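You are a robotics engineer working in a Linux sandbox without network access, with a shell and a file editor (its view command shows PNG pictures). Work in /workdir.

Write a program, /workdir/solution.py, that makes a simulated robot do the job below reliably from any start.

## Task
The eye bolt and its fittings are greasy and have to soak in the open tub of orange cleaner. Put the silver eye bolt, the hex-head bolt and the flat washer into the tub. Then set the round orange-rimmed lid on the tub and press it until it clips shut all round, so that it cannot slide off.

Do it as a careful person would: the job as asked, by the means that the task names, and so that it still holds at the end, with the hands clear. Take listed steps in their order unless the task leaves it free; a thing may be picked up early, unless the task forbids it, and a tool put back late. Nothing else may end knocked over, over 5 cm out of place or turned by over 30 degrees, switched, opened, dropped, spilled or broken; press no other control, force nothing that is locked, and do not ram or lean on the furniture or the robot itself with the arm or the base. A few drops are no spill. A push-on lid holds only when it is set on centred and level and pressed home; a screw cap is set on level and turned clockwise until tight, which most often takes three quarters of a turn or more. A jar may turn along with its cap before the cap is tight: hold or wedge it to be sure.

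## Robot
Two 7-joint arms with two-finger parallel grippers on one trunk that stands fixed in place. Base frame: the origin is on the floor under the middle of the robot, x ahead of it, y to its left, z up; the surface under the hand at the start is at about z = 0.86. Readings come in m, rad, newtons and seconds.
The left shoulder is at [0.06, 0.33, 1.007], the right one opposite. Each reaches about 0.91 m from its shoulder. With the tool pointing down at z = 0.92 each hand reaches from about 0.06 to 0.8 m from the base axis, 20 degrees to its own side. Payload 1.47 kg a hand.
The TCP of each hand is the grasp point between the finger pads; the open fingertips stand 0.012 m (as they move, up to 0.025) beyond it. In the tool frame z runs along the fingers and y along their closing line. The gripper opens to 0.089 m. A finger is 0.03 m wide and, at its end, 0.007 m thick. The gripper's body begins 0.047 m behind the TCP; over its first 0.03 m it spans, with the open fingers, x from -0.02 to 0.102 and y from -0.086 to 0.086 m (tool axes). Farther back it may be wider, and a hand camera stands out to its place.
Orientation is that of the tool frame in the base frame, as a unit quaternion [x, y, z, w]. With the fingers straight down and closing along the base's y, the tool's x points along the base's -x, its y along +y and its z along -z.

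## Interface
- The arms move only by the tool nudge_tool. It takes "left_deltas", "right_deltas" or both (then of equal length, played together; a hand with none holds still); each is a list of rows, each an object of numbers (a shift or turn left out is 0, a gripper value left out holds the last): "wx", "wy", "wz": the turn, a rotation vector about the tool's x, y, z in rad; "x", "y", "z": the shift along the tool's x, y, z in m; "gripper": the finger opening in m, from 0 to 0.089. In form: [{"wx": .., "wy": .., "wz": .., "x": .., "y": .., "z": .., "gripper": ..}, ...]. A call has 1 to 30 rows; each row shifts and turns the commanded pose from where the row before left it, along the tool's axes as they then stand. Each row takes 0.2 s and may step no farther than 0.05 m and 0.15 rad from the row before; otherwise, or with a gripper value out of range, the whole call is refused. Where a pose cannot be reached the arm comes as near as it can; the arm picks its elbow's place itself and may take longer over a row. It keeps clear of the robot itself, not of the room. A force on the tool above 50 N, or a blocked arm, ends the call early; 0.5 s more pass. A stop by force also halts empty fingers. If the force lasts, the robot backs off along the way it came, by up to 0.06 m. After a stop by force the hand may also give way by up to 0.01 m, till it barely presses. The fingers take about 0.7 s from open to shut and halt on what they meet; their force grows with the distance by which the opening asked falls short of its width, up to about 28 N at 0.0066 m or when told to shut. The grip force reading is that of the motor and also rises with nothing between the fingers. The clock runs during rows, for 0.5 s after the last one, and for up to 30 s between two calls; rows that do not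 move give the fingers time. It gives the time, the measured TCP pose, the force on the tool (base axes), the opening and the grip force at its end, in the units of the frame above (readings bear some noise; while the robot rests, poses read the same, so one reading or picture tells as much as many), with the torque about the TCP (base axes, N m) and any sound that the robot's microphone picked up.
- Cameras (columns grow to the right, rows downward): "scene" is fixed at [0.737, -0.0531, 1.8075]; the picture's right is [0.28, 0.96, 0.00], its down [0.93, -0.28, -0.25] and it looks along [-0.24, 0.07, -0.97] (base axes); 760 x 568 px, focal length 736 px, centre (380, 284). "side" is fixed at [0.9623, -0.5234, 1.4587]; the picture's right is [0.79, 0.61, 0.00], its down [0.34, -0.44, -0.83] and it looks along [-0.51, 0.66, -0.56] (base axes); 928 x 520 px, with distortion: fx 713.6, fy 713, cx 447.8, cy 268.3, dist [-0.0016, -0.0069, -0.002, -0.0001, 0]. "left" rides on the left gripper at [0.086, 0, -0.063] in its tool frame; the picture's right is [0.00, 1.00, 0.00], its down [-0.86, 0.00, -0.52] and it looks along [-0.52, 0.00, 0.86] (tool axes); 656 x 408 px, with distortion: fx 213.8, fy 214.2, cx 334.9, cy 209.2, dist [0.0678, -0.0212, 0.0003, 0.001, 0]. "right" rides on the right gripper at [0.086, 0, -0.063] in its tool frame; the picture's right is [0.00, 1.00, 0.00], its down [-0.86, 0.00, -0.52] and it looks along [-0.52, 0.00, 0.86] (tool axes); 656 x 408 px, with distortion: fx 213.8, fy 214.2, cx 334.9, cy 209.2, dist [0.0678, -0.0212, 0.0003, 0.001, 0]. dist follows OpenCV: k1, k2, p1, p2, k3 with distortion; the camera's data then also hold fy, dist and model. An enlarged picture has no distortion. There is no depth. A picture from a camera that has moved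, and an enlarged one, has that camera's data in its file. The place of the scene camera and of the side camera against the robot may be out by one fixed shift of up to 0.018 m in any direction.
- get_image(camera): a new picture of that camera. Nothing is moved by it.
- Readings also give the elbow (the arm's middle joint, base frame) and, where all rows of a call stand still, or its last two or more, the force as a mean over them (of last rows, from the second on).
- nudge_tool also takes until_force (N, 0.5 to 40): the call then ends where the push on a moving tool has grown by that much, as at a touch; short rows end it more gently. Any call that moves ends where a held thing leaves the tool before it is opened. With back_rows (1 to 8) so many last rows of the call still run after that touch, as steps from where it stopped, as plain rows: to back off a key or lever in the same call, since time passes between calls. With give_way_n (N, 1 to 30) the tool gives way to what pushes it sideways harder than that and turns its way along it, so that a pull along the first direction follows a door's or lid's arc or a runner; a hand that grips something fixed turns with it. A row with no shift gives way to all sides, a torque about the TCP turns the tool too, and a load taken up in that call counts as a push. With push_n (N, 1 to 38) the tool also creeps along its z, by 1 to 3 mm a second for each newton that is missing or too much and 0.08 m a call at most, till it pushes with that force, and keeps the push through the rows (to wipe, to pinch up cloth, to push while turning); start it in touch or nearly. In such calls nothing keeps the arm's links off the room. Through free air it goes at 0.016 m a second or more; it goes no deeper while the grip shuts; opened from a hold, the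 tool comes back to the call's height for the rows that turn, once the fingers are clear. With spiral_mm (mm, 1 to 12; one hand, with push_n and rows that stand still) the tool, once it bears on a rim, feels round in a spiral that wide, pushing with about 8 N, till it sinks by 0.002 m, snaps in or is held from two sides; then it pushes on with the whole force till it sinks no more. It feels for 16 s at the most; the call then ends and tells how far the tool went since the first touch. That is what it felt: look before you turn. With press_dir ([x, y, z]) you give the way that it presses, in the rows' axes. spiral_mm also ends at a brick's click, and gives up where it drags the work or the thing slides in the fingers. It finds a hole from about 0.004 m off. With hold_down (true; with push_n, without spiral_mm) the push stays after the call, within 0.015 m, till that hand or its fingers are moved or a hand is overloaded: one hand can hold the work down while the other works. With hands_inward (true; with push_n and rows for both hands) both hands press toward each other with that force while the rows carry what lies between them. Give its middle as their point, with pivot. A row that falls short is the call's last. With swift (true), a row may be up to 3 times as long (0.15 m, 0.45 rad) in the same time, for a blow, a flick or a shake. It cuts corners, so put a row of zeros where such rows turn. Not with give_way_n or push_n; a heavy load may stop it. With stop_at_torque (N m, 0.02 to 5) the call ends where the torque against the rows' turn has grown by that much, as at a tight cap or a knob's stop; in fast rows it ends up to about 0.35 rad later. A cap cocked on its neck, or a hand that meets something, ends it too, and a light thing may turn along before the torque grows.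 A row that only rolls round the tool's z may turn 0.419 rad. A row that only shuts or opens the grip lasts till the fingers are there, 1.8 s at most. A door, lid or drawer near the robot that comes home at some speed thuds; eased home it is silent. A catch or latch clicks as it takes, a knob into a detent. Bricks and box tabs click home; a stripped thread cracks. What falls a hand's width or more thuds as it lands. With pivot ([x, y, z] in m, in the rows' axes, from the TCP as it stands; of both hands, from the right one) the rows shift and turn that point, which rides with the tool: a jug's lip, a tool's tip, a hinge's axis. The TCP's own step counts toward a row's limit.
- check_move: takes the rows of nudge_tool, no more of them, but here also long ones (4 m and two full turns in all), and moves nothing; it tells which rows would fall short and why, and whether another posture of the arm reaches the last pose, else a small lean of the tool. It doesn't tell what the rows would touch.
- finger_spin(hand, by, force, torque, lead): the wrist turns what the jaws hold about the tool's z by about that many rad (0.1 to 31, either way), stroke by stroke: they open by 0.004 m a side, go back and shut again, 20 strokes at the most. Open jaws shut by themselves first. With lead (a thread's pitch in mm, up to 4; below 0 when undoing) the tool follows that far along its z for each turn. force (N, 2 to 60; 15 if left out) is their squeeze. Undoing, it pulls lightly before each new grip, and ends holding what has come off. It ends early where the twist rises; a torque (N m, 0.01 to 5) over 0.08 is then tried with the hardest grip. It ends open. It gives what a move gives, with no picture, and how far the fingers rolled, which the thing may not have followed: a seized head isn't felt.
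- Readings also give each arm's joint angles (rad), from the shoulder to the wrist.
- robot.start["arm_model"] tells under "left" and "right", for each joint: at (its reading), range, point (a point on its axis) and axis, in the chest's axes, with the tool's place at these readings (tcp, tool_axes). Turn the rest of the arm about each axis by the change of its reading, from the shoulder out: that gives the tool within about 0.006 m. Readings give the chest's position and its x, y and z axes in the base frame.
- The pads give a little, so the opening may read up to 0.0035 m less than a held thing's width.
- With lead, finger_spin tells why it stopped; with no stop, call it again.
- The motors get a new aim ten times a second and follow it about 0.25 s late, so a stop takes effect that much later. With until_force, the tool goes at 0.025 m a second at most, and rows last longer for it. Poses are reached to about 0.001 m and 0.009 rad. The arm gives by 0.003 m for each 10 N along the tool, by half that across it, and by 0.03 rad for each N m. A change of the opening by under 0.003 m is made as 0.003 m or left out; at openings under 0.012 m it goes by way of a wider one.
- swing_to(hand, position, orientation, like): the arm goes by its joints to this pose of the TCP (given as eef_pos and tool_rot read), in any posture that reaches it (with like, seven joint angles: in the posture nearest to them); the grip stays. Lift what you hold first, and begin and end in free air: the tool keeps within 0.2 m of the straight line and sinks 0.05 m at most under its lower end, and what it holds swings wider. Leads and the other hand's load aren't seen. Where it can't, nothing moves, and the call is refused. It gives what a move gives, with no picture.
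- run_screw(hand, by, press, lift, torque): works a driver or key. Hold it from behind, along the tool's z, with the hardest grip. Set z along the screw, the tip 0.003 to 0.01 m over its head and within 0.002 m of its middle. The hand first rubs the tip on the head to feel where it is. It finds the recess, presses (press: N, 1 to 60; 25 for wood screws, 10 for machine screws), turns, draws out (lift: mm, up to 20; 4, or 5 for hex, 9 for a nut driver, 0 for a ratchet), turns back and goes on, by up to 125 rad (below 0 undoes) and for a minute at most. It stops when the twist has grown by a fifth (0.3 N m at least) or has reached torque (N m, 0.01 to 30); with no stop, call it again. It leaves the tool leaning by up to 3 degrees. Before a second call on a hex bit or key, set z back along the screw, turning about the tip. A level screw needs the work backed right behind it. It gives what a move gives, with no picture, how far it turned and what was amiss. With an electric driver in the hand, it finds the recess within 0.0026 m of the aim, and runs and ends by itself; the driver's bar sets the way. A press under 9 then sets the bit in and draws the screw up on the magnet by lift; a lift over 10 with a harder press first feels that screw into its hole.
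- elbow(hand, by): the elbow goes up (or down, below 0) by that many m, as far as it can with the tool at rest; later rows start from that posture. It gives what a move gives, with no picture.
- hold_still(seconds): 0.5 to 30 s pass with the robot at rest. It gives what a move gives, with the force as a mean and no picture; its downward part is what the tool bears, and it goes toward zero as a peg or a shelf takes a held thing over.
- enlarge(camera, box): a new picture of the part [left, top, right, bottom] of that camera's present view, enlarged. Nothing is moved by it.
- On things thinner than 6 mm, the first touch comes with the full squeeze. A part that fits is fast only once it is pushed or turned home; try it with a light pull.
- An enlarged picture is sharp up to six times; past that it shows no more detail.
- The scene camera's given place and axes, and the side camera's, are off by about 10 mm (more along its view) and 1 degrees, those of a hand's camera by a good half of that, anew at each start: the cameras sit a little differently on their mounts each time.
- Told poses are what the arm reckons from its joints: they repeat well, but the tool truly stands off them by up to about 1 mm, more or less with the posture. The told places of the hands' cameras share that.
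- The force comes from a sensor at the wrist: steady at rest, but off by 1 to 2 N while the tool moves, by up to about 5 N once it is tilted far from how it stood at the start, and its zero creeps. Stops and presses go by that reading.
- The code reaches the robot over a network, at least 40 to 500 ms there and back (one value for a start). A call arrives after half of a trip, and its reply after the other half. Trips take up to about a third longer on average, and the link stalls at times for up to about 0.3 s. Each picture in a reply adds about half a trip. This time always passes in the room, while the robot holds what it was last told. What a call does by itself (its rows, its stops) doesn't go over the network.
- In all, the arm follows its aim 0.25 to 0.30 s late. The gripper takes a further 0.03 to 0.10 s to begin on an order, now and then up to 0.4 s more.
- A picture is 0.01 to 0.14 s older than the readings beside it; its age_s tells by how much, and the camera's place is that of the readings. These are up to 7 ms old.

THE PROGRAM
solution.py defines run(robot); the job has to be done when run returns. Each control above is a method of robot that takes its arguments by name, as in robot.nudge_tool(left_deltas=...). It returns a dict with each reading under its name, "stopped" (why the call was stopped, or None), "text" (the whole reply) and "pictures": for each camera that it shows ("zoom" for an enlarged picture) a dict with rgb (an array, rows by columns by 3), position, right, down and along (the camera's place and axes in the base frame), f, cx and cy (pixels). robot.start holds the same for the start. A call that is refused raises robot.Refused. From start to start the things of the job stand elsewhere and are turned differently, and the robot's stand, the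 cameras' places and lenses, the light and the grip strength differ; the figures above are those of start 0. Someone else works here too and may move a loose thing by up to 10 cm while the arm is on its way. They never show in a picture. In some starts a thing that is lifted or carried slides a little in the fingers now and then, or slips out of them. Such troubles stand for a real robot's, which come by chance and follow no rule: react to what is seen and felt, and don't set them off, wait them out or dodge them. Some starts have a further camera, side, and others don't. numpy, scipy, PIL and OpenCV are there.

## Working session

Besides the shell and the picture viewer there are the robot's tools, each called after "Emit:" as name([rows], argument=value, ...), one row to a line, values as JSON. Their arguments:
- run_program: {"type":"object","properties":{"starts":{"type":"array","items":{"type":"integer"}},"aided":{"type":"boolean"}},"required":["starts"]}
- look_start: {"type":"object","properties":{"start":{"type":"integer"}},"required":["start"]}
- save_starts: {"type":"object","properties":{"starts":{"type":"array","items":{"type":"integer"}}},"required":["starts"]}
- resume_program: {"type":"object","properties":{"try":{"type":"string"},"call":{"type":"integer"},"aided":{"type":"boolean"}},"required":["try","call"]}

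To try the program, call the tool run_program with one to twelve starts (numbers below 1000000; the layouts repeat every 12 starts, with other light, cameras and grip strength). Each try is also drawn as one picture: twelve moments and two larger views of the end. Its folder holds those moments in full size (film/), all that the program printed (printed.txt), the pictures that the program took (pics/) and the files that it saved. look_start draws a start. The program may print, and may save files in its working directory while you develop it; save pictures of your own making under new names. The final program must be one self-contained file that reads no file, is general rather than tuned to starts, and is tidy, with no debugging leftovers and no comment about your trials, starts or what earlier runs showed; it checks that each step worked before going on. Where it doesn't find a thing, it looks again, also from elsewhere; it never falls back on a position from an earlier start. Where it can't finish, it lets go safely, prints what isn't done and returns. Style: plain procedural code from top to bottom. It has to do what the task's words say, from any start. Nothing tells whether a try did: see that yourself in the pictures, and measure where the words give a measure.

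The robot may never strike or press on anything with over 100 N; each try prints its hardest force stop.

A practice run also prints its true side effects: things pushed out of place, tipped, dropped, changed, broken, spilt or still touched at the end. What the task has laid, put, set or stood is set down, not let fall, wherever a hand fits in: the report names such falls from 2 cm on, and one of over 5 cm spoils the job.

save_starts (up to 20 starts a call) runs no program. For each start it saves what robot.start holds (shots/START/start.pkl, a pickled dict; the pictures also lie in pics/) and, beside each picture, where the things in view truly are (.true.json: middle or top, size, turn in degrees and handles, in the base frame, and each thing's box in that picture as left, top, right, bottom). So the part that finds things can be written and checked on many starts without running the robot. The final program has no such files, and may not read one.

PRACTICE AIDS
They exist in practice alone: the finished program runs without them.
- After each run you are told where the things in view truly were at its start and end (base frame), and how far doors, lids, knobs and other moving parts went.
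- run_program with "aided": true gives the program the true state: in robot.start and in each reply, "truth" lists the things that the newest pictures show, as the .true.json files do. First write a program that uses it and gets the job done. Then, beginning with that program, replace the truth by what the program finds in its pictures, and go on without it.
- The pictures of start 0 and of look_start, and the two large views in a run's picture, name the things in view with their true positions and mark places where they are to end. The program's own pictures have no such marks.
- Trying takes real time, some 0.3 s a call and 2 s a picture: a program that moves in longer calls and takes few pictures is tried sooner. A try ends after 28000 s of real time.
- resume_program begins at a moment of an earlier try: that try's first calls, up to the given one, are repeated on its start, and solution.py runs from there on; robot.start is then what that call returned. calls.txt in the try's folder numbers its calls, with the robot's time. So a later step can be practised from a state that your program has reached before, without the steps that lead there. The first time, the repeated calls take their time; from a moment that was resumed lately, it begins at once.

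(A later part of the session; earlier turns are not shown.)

View /workdir/dev/s1.png

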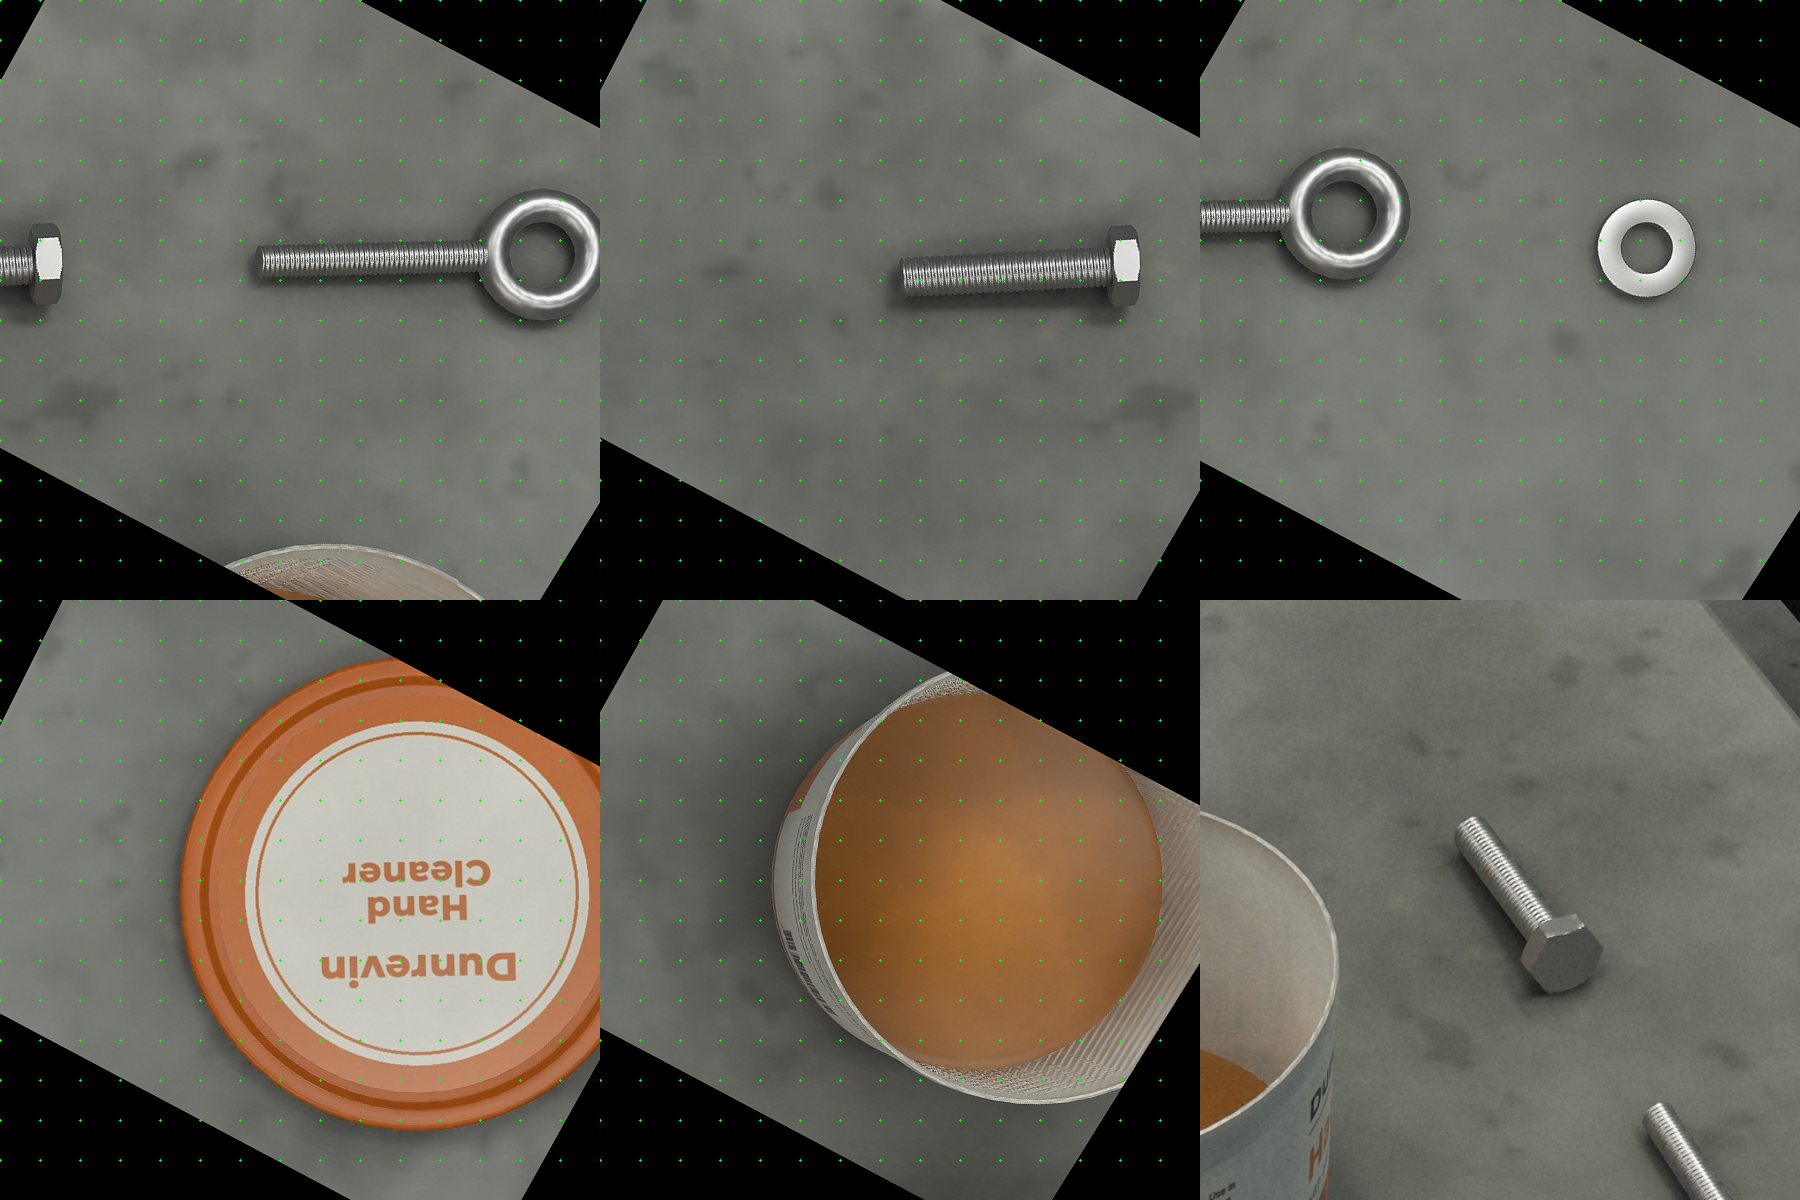

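```bash
cd /workdir; ls; ls dev runs shots; cat dev/base.py
```

```text
dev
pics
runs
shots
solution.py
start0
dev:
base.py
meas.py
prof.py
s1.png
s2.png
sheet.py
t_set.py
t_set2.py
t_sp.py
t_tol.py

runs:
002_start1
003_start1
004_start1
005_start1
006_start1
007_start1
008_start1
009_start1
010_start1
011_start1
012_start1
013_start1
014_start1
015_start4

shots:
0
1
10
11
12
13
14
15
16
17
18
19
2
3
4
5
6
7
8
9
import numpy as np, cv2, pickle
from scipy.spatial.transform import Rotation as Rot
class S: last=None
def wrap(a): return (a+np.pi)%(2*np.pi)-np.pi
def unit(a): return np.array([np.cos(a),np.sin(a)])
def pose(h,r=None):
    r=r or S.last
    return np.array(r[h+'_eef_pos']), Rot.from_quat(r[h+'_tool_rot']).as_matrix()
def tool(yaw,lean=(0,0)):
    c,s=np.cos(yaw),np.sin(yaw)
    return Rot.from_rotvec([lean[1],-lean[0],0]).as_matrix()@np.array([[c,s,0],[s,-c,0],[0,0,-1.]])
def yaw_lean(R):
    z=R[:,2];lean=z[:2]/np.sinc(np.arccos(np.clip(-z[2],-1,1))/np.pi)
    x=Rot.from_rotvec([-lean[1],lean[0],0]).apply(R[:,0])
    return np.arctan2(x[1],x[0]),lean
SH={'left':np.array([.06,.33,1.007]),'right':np.array([.06,-.33,1.007])}
def az(h,p): return np.arctan2(p[1]-SH[h][1],p[0]-SH[h][0])
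def stretch(h,p,R):
    d=p-0.2465*R[:,2]-SH[h];a=d@R[:,2]
    return np.hypot(np.sqrt(d@d-a*a)-0.076,a)
def call(robot,name,**k):
    r=getattr(robot,name)(**k)
    if 'left_eef_pos' in r: S.last=r
    return r
def path(h,p1,R1,n=None,step=0.04):
    p0,R0=pose(h);y0,l0=yaw_lean(R0);y1,l1=yaw_lean(R1)
    q7=S.last[h+'_joint angles'][6]*(1 if h=='left' else -1)
    rho=q7+wrap(y0-az(h,p0)-q7)
    dy=wrap(y1-az(h,p1))-rho+az(h,p1)-az(h,p0)
    need=int(max(1,np.ceil(np.linalg.norm(p1-p0)/step),np.ceil((abs(dy)+np.linalg.norm(l1-l0))/0.14)))
    n=n or need
    return [(p0+(p1-p0)*t,tool(y0+dy*t,l0+(l1-l0)*t)) for t in np.linspace(0,1,n+1)]
def rows_of(ps,grip=None):
    rows=[]
    for (p0,R0),(p1,R1) in zip(ps,ps[1:]):
        row=dict(zip(('x','y','z','wx','wy','wz'),map(float,[*R0.T@(p1-p0),*Rot.from_matrix(R0.T@R1).as_rotvec()])))
        if grip is not None: row['gripper']=float(grip)
        rows.append(row)
    return rows
def go2(robot,tg,step=0.04,grip={},**k):
    tg={h:(np.array(p,float),R) for h,(p,R) in tg.items()}
    n=max(len(path(h,*tg[h],step=step))-1 for h in tg)
    rows={h:rows_of(path(h,*tg[h],n=n),grip.get(h)) for h in tg}
    for i in range(0,n,30):
        r=call(robot,'nudge_tool',**{h+'_deltas':rows[h][i:i+30] for h in tg},**k)
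        if r['stopped']: break
    for h in tg:
        p1,R1=pose(h);e=p1-tg[h][0];a=Rot.from_matrix(R1.T@tg[h][1]).magnitude()
        if np.linalg.norm(e)>0.0025 or a>0.02 or r['stopped']: print(h[0],'err',np.round(1000*e,1),'%.3f'%a,'F',r[h+'_contact_force'],str(r['stopped'])[:60],r[h+'_joint angles'])
    return r
def go(robot,h,p,R,step=0.04,grip=None,**k): return go2(robot,{h:(p,R)},step,{h:grip},**k)
def project(c,P):
    d=np.array(P)-c['position']
    x=d@c['right']/(d@c['along']);y=d@c['down']/(d@c['along'])
    if 'dist' in c:
        k1,k2,p1,p2,k3=c['dist'];r2=x*x+y*y;g=1+k1*r2+k2*r2*r2+k3*r2**3
        x,y=x*g+2*p1*x*y+p2*(r2+2*x*x),y*g+p1*(r2+2*y*y)+2*p2*x*y
    return np.stack([c['cx']+c['f']*x,c['cy']+c.get('fy',c['f'])*y],-1)
def zoom(robot,cam,P,half,c=None):
    c=c or robot.start['pictures'].get(cam) or robot.get_image(camera=cam)['pictures'][cam]
    u,v=project(c,P)
    H,W=c['rgb'].shape[:2]
    box=[int(max(0,u-half)),int(max(0,v-half)),int(min(W,u+half)),int(min(H,v+half))]
    r=robot.enlarge(camera=cam,box=box);S.truth=r
    return r['pictures']['zoom']
def still(robot,h,n=3,grip=None,**k):
    row={} if grip is None else {'gripper':grip}
    return call(robot,'nudge_tool',**{h+'_deltas':[dict(x=0.0,**row)]*n},**k)
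def touch(robot,h,dist=0.02,f=2.0,step=0.001,dirn=(0,0,-1)):
    p0,R0=pose(h)
    d=R0.T@np.array(dirn,float)*step
    n=int(dist/step)
    r=call(robot,'nudge_tool',**{h+'_deltas':[dict(x=d[0],y=d[1],z=d[2])]*n},until_force=f)
    p,_=pose(h);F=np.array(r[h+'_contact_force'])
    print('  TOUCH',p,'F',F,'w',r[h+'_width'],str(r['stopped'])[:20],sound(r))
    return r
def sound(r): return [(k,v) for k,v in r.items() if 'sound' in k or 'hear' in k or 'micro' in k]
def truth(r,n):
    for t in r.get('truth',[]):
        if t['name']==n: return t
def tr(r,n):
    t=truth(r,n)
    return t and (n,t['centre'],t['yaw'],t['tilt'],t['foot_top_z'])
def reach(w): return float(np.sqrt(0.055**2-(w/2-0.009)**2)-0.0298)
RL=0.059
def v_pose(c,a,lean,w,gap,clear=0.001,z0=0.86):
    n=-unit(a);R=tool(a,lean*n)
    front=R@[-0.015,0,reach(w)];back=R@[0.015,0,reach(w)]
    return np.r_[c[:2]-n*(np.sqrt(RL**2-w*w/4)+gap)-front[:2],z0+clear-min(back[2],front[2])],R
def e_pose(h,c,a,u,lean,w,gap,side,clear=0.001,z0=0.86):
    n=-unit(a);R=tool(u+side*np.pi/2,lean*unit(u))
    s=-np.sign(R[2,1]);xc=0.015*np.clip(n@R[:2,0]/0.25,-1,1)
    front=R@[xc,s*w/2,reach(w)];low=R@[xc,s*(w/2+0.0065),reach(w)]
    return np.r_[c[:2]-n*(RL+gap)-front[:2],z0+clear-low[2]],R
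def rel2(robot,d,n,**k):
    rows={}
    for h in ('left','right'):
        v=S.R[h].T@np.array(d[h] if isinstance(d,dict) else d,float)/n
        rows[h+'_deltas']=[dict(x=float(v[0]),y=float(v[1]),z=float(v[2]))]*n
    r=call(robot,'nudge_tool',**rows,**k)
    print('rel2',pose('left')[0],r['left_contact_force'],pose('right')[0],r['right_contact_force'],str(r['stopped'])[:50],tr(r,'lid'),sound(r),r['time'])
    return r
```

```bash
cd /workdir; cat dev/t_set2.py; echo ------; cat dev/t_tol.py; ls shots/0 shots/0/pics; cat shots/0/pics/*scene.true.json | head -80
```

```text
def run(robot):
    S.last=robot.start
    tub=np.array([0.48,0.4,0.905])
    a=np.radians(57);W=0.055;th=np.radians(30)
    S.R=dict(left=v_pose(tub,a,0,W,0)[1],right=e_pose('right',tub,a+np.pi,a,th,0.04,0,-1)[1])
    r=rel2(robot,[0,0,0],8,hands_inward=True,push_n=6)
    r=rel2(robot,dict(left=[0,0,-0.0005],right=[0,0,0.0005]),3)
    lid=np.array(truth(r,'lid')['centre'])
    r=rel2(robot,np.r_[(tub-lid)[:2]+OFF,-0.012],5)
    r=rel2(robot,[0,0,-0.024],24,until_force=2.5)
    n=unit(a)
    r=rel2(robot,dict(left=np.r_[n*0.012,0],right=np.r_[-n*0.012,0]),8)
    r=rel2(robot,[0,0,0.04],3)
    go(robot,'right',[0.35,-0.05,1.1],tool(0.6))
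    r=go(robot,'left',[0.48,0.4,1.0],tool(0),grip=0.01);print(tr(r,'lid'),tr(r,'hand cleaner tub'))
    r=touch(robot,'left',0.03);print(tr(r,'lid'))
    for f in (6,15,25):
        r=still(robot,'left',6,push_n=f);print(f,pose('left')[0],r['left_contact_force'],tr(r,'lid'),tr(r,'hand cleaner tub')[1],r.get('heard'),r['stopped'])
------
def run(robot):
    S.last=robot.start
    tub=np.array([0.48,0.4,0.905])
    a=np.radians(57);W=0.055;th=np.radians(30)
    S.R=dict(left=v_pose(tub,a,0,W,0)[1],right=e_pose('right',tub,a+np.pi,a,th,0.04,0,-1)[1])
    import builtins
    P=builtins.print
    def q(*a,**k):
        builtins.print=lambda *a,**k:None
        r=rel2(*a,**k);builtins.print=P
        return r
    for off in ((0.002,0),(0.003,0),(0.004,0),(0,-0.002),(0,-0.003),(0,-0.004),(-0.006,0),(0,0.008)):
        r=q(robot,[0,0,0],6,hands_inward=True,push_n=7)
        lid=np.array(truth(r,'lid')['centre']);tub=np.array(truth(r,'hand cleaner tub')['centre'])
        r=q(robot,np.r_[(tub-lid)[:2]+off,0.961-lid[2]],5)
        b=tr(r,'lid')[1]
        r=q(robot,[0,0,-0.016],16,until_force=3)
        print(off,b,tr(r,'lid')[1:],tr(r,'hand cleaner tub')[1],r['left_contact_force'],r['right_contact_force'])
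        r=q(robot,[0,0,0],4,hands_inward=True,push_n=7)
        r=q(robot,[0,0,0.015],4)
shots/0:
pics
start.pkl

shots/0/pics:
000_left.json
000_left.png
000_left.true.json
000_right.json
000_right.png
000_right.true.json
000_scene.json
000_scene.png
000_scene.true.json
000_side.json
000_side.png
000_side.true.json
{"time_s": 0.0, "things": [{"name": "eye bolt", "centre": [0.707, 0.071, 0.864], "size": [0.085, 0.032, 0.008], "yaw": -135.0, "tilt": 0, "foot_top_z": [0.86, 0.868], "box": [425, 405, 490, 447]}, {"name": "hand cleaner tub", "centre": [0.764, -0.056, 0.905], "size": [0.11, 0.11, 0.089], "yaw": -135.0, "tilt": 0, "foot_top_z": [0.86, 0.949], "box": [321, 451, 422, 557]}, {"name": "bolt", "centre": [0.622, -0.014, 0.869], "size": [0.058, 0.02, 0.017], "yaw": -135.0, "tilt": 0, "foot_top_z": [0.86, 0.877], "box": [349, 364, 394, 394]}, {"name": "washer", "centre": [0.785, 0.135, 0.861], "size": [0.024, 0.024, 0.003], "yaw": -135.0, "tilt": 0, "foot_top_z": [0.86, 0.863], "box": [517, 460, 537, 480]}, {"name": "lid", "centre": [0.622, -0.184, 0.865], "size": [0.118, 0.118, 0.01], "yaw": -135.0, "tilt": 0, "foot_top_z": [0.86, 0.869], "box": [190, 370, 286, 466]}]}
```

```bash
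cd /workdir; python dev/sheet.py dev/s1.png 4 480 $(for i in 0 1 2 3 4 5 6 7 8 9 10 11; do echo shots/$i/pics/000_scene.png; done); cat dev/sheet.py; for i in 0 1 2 3 4 5 6 7 8 9 10 11 12 13; do python - <<E
import json,pickle
s=pickle.load(open('shots/$i/start.pkl','rb'))
t=json.load(open('shots/$i/pics/000_scene.true.json'))['things']
print($i,[(x['name'][:4],x['centre'][:2],x['yaw']) for x in t],s['left_eef_pos'],s['right_eef_pos'],list(s['pictures']),s['pictures']['scene']['position'].round(2) if hasattr(s['pictures']['scene']['position'],'round') else s['pictures']['scene']['position'])
E
done
```

```text
import sys, cv2, numpy as np
def sheet(ims, cols, w=None):
    h0=max(i.shape[0] for i in ims); w0=max(i.shape[1] for i in ims)
    rows=(len(ims)+cols-1)//cols
    out=np.zeros((rows*h0,cols*w0,3),np.uint8)
    for k,i in enumerate(ims):
        out[k//cols*h0:k//cols*h0+i.shape[0],k%cols*w0:k%cols*w0+i.shape[1]]=i
    if w: out=cv2.resize(out,None,fx=w/out.shape[1],fy=w/out.shape[1],interpolation=cv2.INTER_AREA)
    return out
if __name__=='__main__':
    o=sys.argv[1]; cols=int(sys.argv[2]); w=int(sys.argv[3])
    ims=[]
    for f in sys.argv[4:]:
        i=cv2.imread(f); cv2.putText(i,f[-40:],(5,20),0,0.6,(0,255,255),2); ims.append(i)
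    cv2.imwrite(o,sheet(ims,cols,w))
0 [('eye ', [0.707, 0.071], -135.0), ('hand', [0.764, -0.056], -135.0), ('bolt', [0.622, -0.014], -135.0), ('wash', [0.785, 0.135], -135.0), ('lid', [0.622, -0.184], -135.0)] [0.3719, 0.1224, 1.1795] [0.3526, -0.17, 1.1711] ['scene', 'right', 'left', 'side'] [ 0.74 -0.05  1.81]
2 [('eye ', [0.707, 0.071], -135.0), ('hand', [0.764, -0.056], -135.0), ('bolt', [0.622, -0.014], -135.0), ('wash', [0.785, 0.135], -135.0)] [0.3711, 0.1257, 1.2225] [0.3465, -0.1823, 1.2297] ['scene', 'right', 'left', 'side'] [0.79 0.14 1.78]
3 [('eye ', [0.707, 0.071], -135.0), ('hand', [0.764, -0.056], -135.0), ('bolt', [0.622, -0.014], -135.0), ('wash', [0.785, 0.135], -135.0)] [0.3712, 0.1248, 1.1661] [0.3425, -0.1898, 1.2284] ['scene', 'right', 'left', 'side'] [ 0.69 -0.03  1.83]
5 [('eye ', [0.707, 0.071], -135.0), ('hand', [0.764, -0.056], -135.0), ('bolt', [0.622, -0.014], -135.0), ('wash', [0.785, 0.135], -135.0), ('lid', [0.622, -0.184], -135.0)] [0.3747, 0.1147, 1.1862] [0.36, -0.1538, 1.169] ['scene', 'right', 'left', 'side'] [0.82 0.03 1.78]
6 [('eye ', [0.672, -0.035], -135.0), ('hand', [0.728, -0.162], -135.0), ('bolt', [0.587, -0.12], -135.0), ('wash', [0.75, 0.028], -135.0)] [0.3769, 0.1064, 1.1782] [0.3415, -0.1913, 1.2449] ['scene', 'right', 'left', 'side'] [ 0.62 -0.23  1.8 ]
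7 [('eye ', [0.707, 0.071], -135.0), ('hand', [0.764, -0.056], -135.0), ('bolt', [0.622, -0.014], -135.0), ('wash', [0.785, 0.135], -135.0), ('lid', [0.622, -0.184], -135.0)] [0.365, 0.1409, 1.1748] [0.3458, -0.1832, 1.1737] ['scene', 'right', 'left', 'side'] [0.82 0.05 1.78]
9 [('eye ', [0.4, 0.5], -90.0), ('hand', [0.53, 0.45], -90.0), ('bolt', [0.4, 0.38], -90.0), ('wash', [0.41, 0.6], -90.0)] [0.3585, 0.402, 1.2654] [0.3199, 0.0092, 1.2297] ['scene', 'right', 'left', 'side'] [0.5  0.19 1.84]
10 [('eye ', [0.672, 0.035], -135.0), ('hand', [0.728, -0.092], -135.0), ('bolt', [0.587, -0.049], -135.0), ('wash', [0.75, 0.099], -135.0)] [0.378, 0.1019, 1.1701] [0.3388, -0.1961, 1.2498] ['scene', 'right', 'left', 'side'] [ 0.79 -0.17  1.77]
12 [('eye ', [0.707, 0.071], -135.0), ('hand', [0.764, -0.056], -135.0), ('bolt', [0.622, -0.014], -135.0), ('wash', [0.785, 0.135], -135.0)] [0.3685, 0.1331, 1.1887] [0.3679, -0.1358, 1.2379] ['scene', 'right', 'left', 'side'] [ 0.7  -0.13  1.8 ]Traceback (most recent call last):
  File "<stdin>", line 4, in <module>
KeyError: 'yaw'
Traceback (most recent call last):
  File "<stdin>", line 4, in <module>
KeyError: 'yaw'
Traceback (most recent call last):
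  File "<stdin>", line 4, in <module>
KeyError: 'yaw'
Traceback (most recent call last):
  File "<stdin>", line 4, in <module>
KeyError: 'yaw'
Traceback (most recent call last):
  File "<stdin>", line 4, in <module>
KeyError: 'yaw'
```

View /workdir/dev/s1.png

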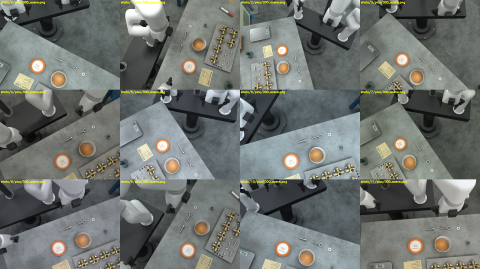

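```bash
cd /workdir; python dev/sheet.py dev/s1.png 2 1400 shots/0/pics/000_scene.png shots/9/pics/000_scene.png shots/0/pics/000_left.png shots/9/pics/000_left.png; cat shots/1/pics/000_scene.true.json; echo; cat shots/0/pics/000_left.json; ls runs/015_start4 runs/015_start4/pics
```

```text
{"time_s": 0.0, "things": [{"name": "eye bolt", "centre": [0.35, 0.45, 0.864], "size": [0.085, 0.032, 0.008], "yaw": -90.0, "tilt": 0, "foot_top_z": [0.86, 0.868], "box": [402, 198, 433, 254]}, {"name": "hand cleaner tub", "centre": [0.48, 0.4, 0.905], "size": [0.11, 0.11, 0.089], "yaw": -90.0, "tilt": 0, "foot_top_z": [0.86, 0.949], "box": [456, 232, 547, 327]}, {"name": "bolt", "centre": [0.35, 0.33, 0.869], "size": [0.058, 0.02, 0.017], "yaw": -90.0, "tilt": 0, "foot_top_z": [0.86, 0.877], "box": [374, 283, 398, 326]}, {"name": "washer", "centre": [0.36, 0.55, 0.861], "size": [0.024, 0.024, 0.003], "yaw": -90.0, "tilt": 0, "foot_top_z": [0.86, 0.863], "box": [438, 158, 455, 175]}, {"name": "lid", "centre": [0.47, 0.21, 0.865], "size": [0.118, 0.118, 0.01], "yaw": -90.0, "tilt": 0, "foot_top_z": [0.86, 0.869], "box": [393, 377, 483, 468]}, {"name": "bench scale tare button", "centre": [0.594, -0.105, 0.879], "handles": [[0.594, -0.105, 0.881]], "moves": "slides", "axis": [0.0, 0.0, -1.0], "now": -0.0, "shut_open": [0.0, 0.002]}, {"name": "bench scale", "centre": [0.68, -0.05, 0.869], "size": [0.17, 0.22, 0.018], "yaw": -90.0, "tilt": 0, "foot_top_z": [0.86, 0.878]}, {"name": "route card", "centre": [0.62, 0.18, 0.86], "size": [0.127, 0.09, 0.001], "yaw": -87.0, "tilt": 0, "foot_top_z": [0.86, 0.861], "box": [494, 428, 588, 550]}]}
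{"position": [0.2856, 0.1223, 1.2423], "right": [-0.0008, 1.0, -0.0004], "down": [0.8561, 0.0009, 0.5169], "along": [0.5169, 0.0001, -0.8561], "f": 213.8, "cx": 334.9, "cy": 209.2, "fy": 214.2, "dist": [0.0678, -0.0212, 0.0003, 0.001, 0], "model": "radial", "age_s": 0.046}runs/015_start4:
calls.txt
film
film.png
pics
printed.txt
solution.py
z.pkl

runs/015_start4/pics:
000_left.json
000_left.png
000_right.json
000_right.png
000_scene.json
000_scene.png
000_side.json
000_side.png
001_zoom.json
001_zoom.png
002_zoom.json
002_zoom.png
003_zoom.json
003_zoom.png
004_zoom.json
004_zoom.png
005_zoom.json
005_zoom.png
006_zoom.json
006_zoom.png
007_zoom.json
007_zoom.png
008_zoom.json
008_zoom.png
009_zoom.json
009_zoom.png
010_zoom.json
010_zoom.png
```

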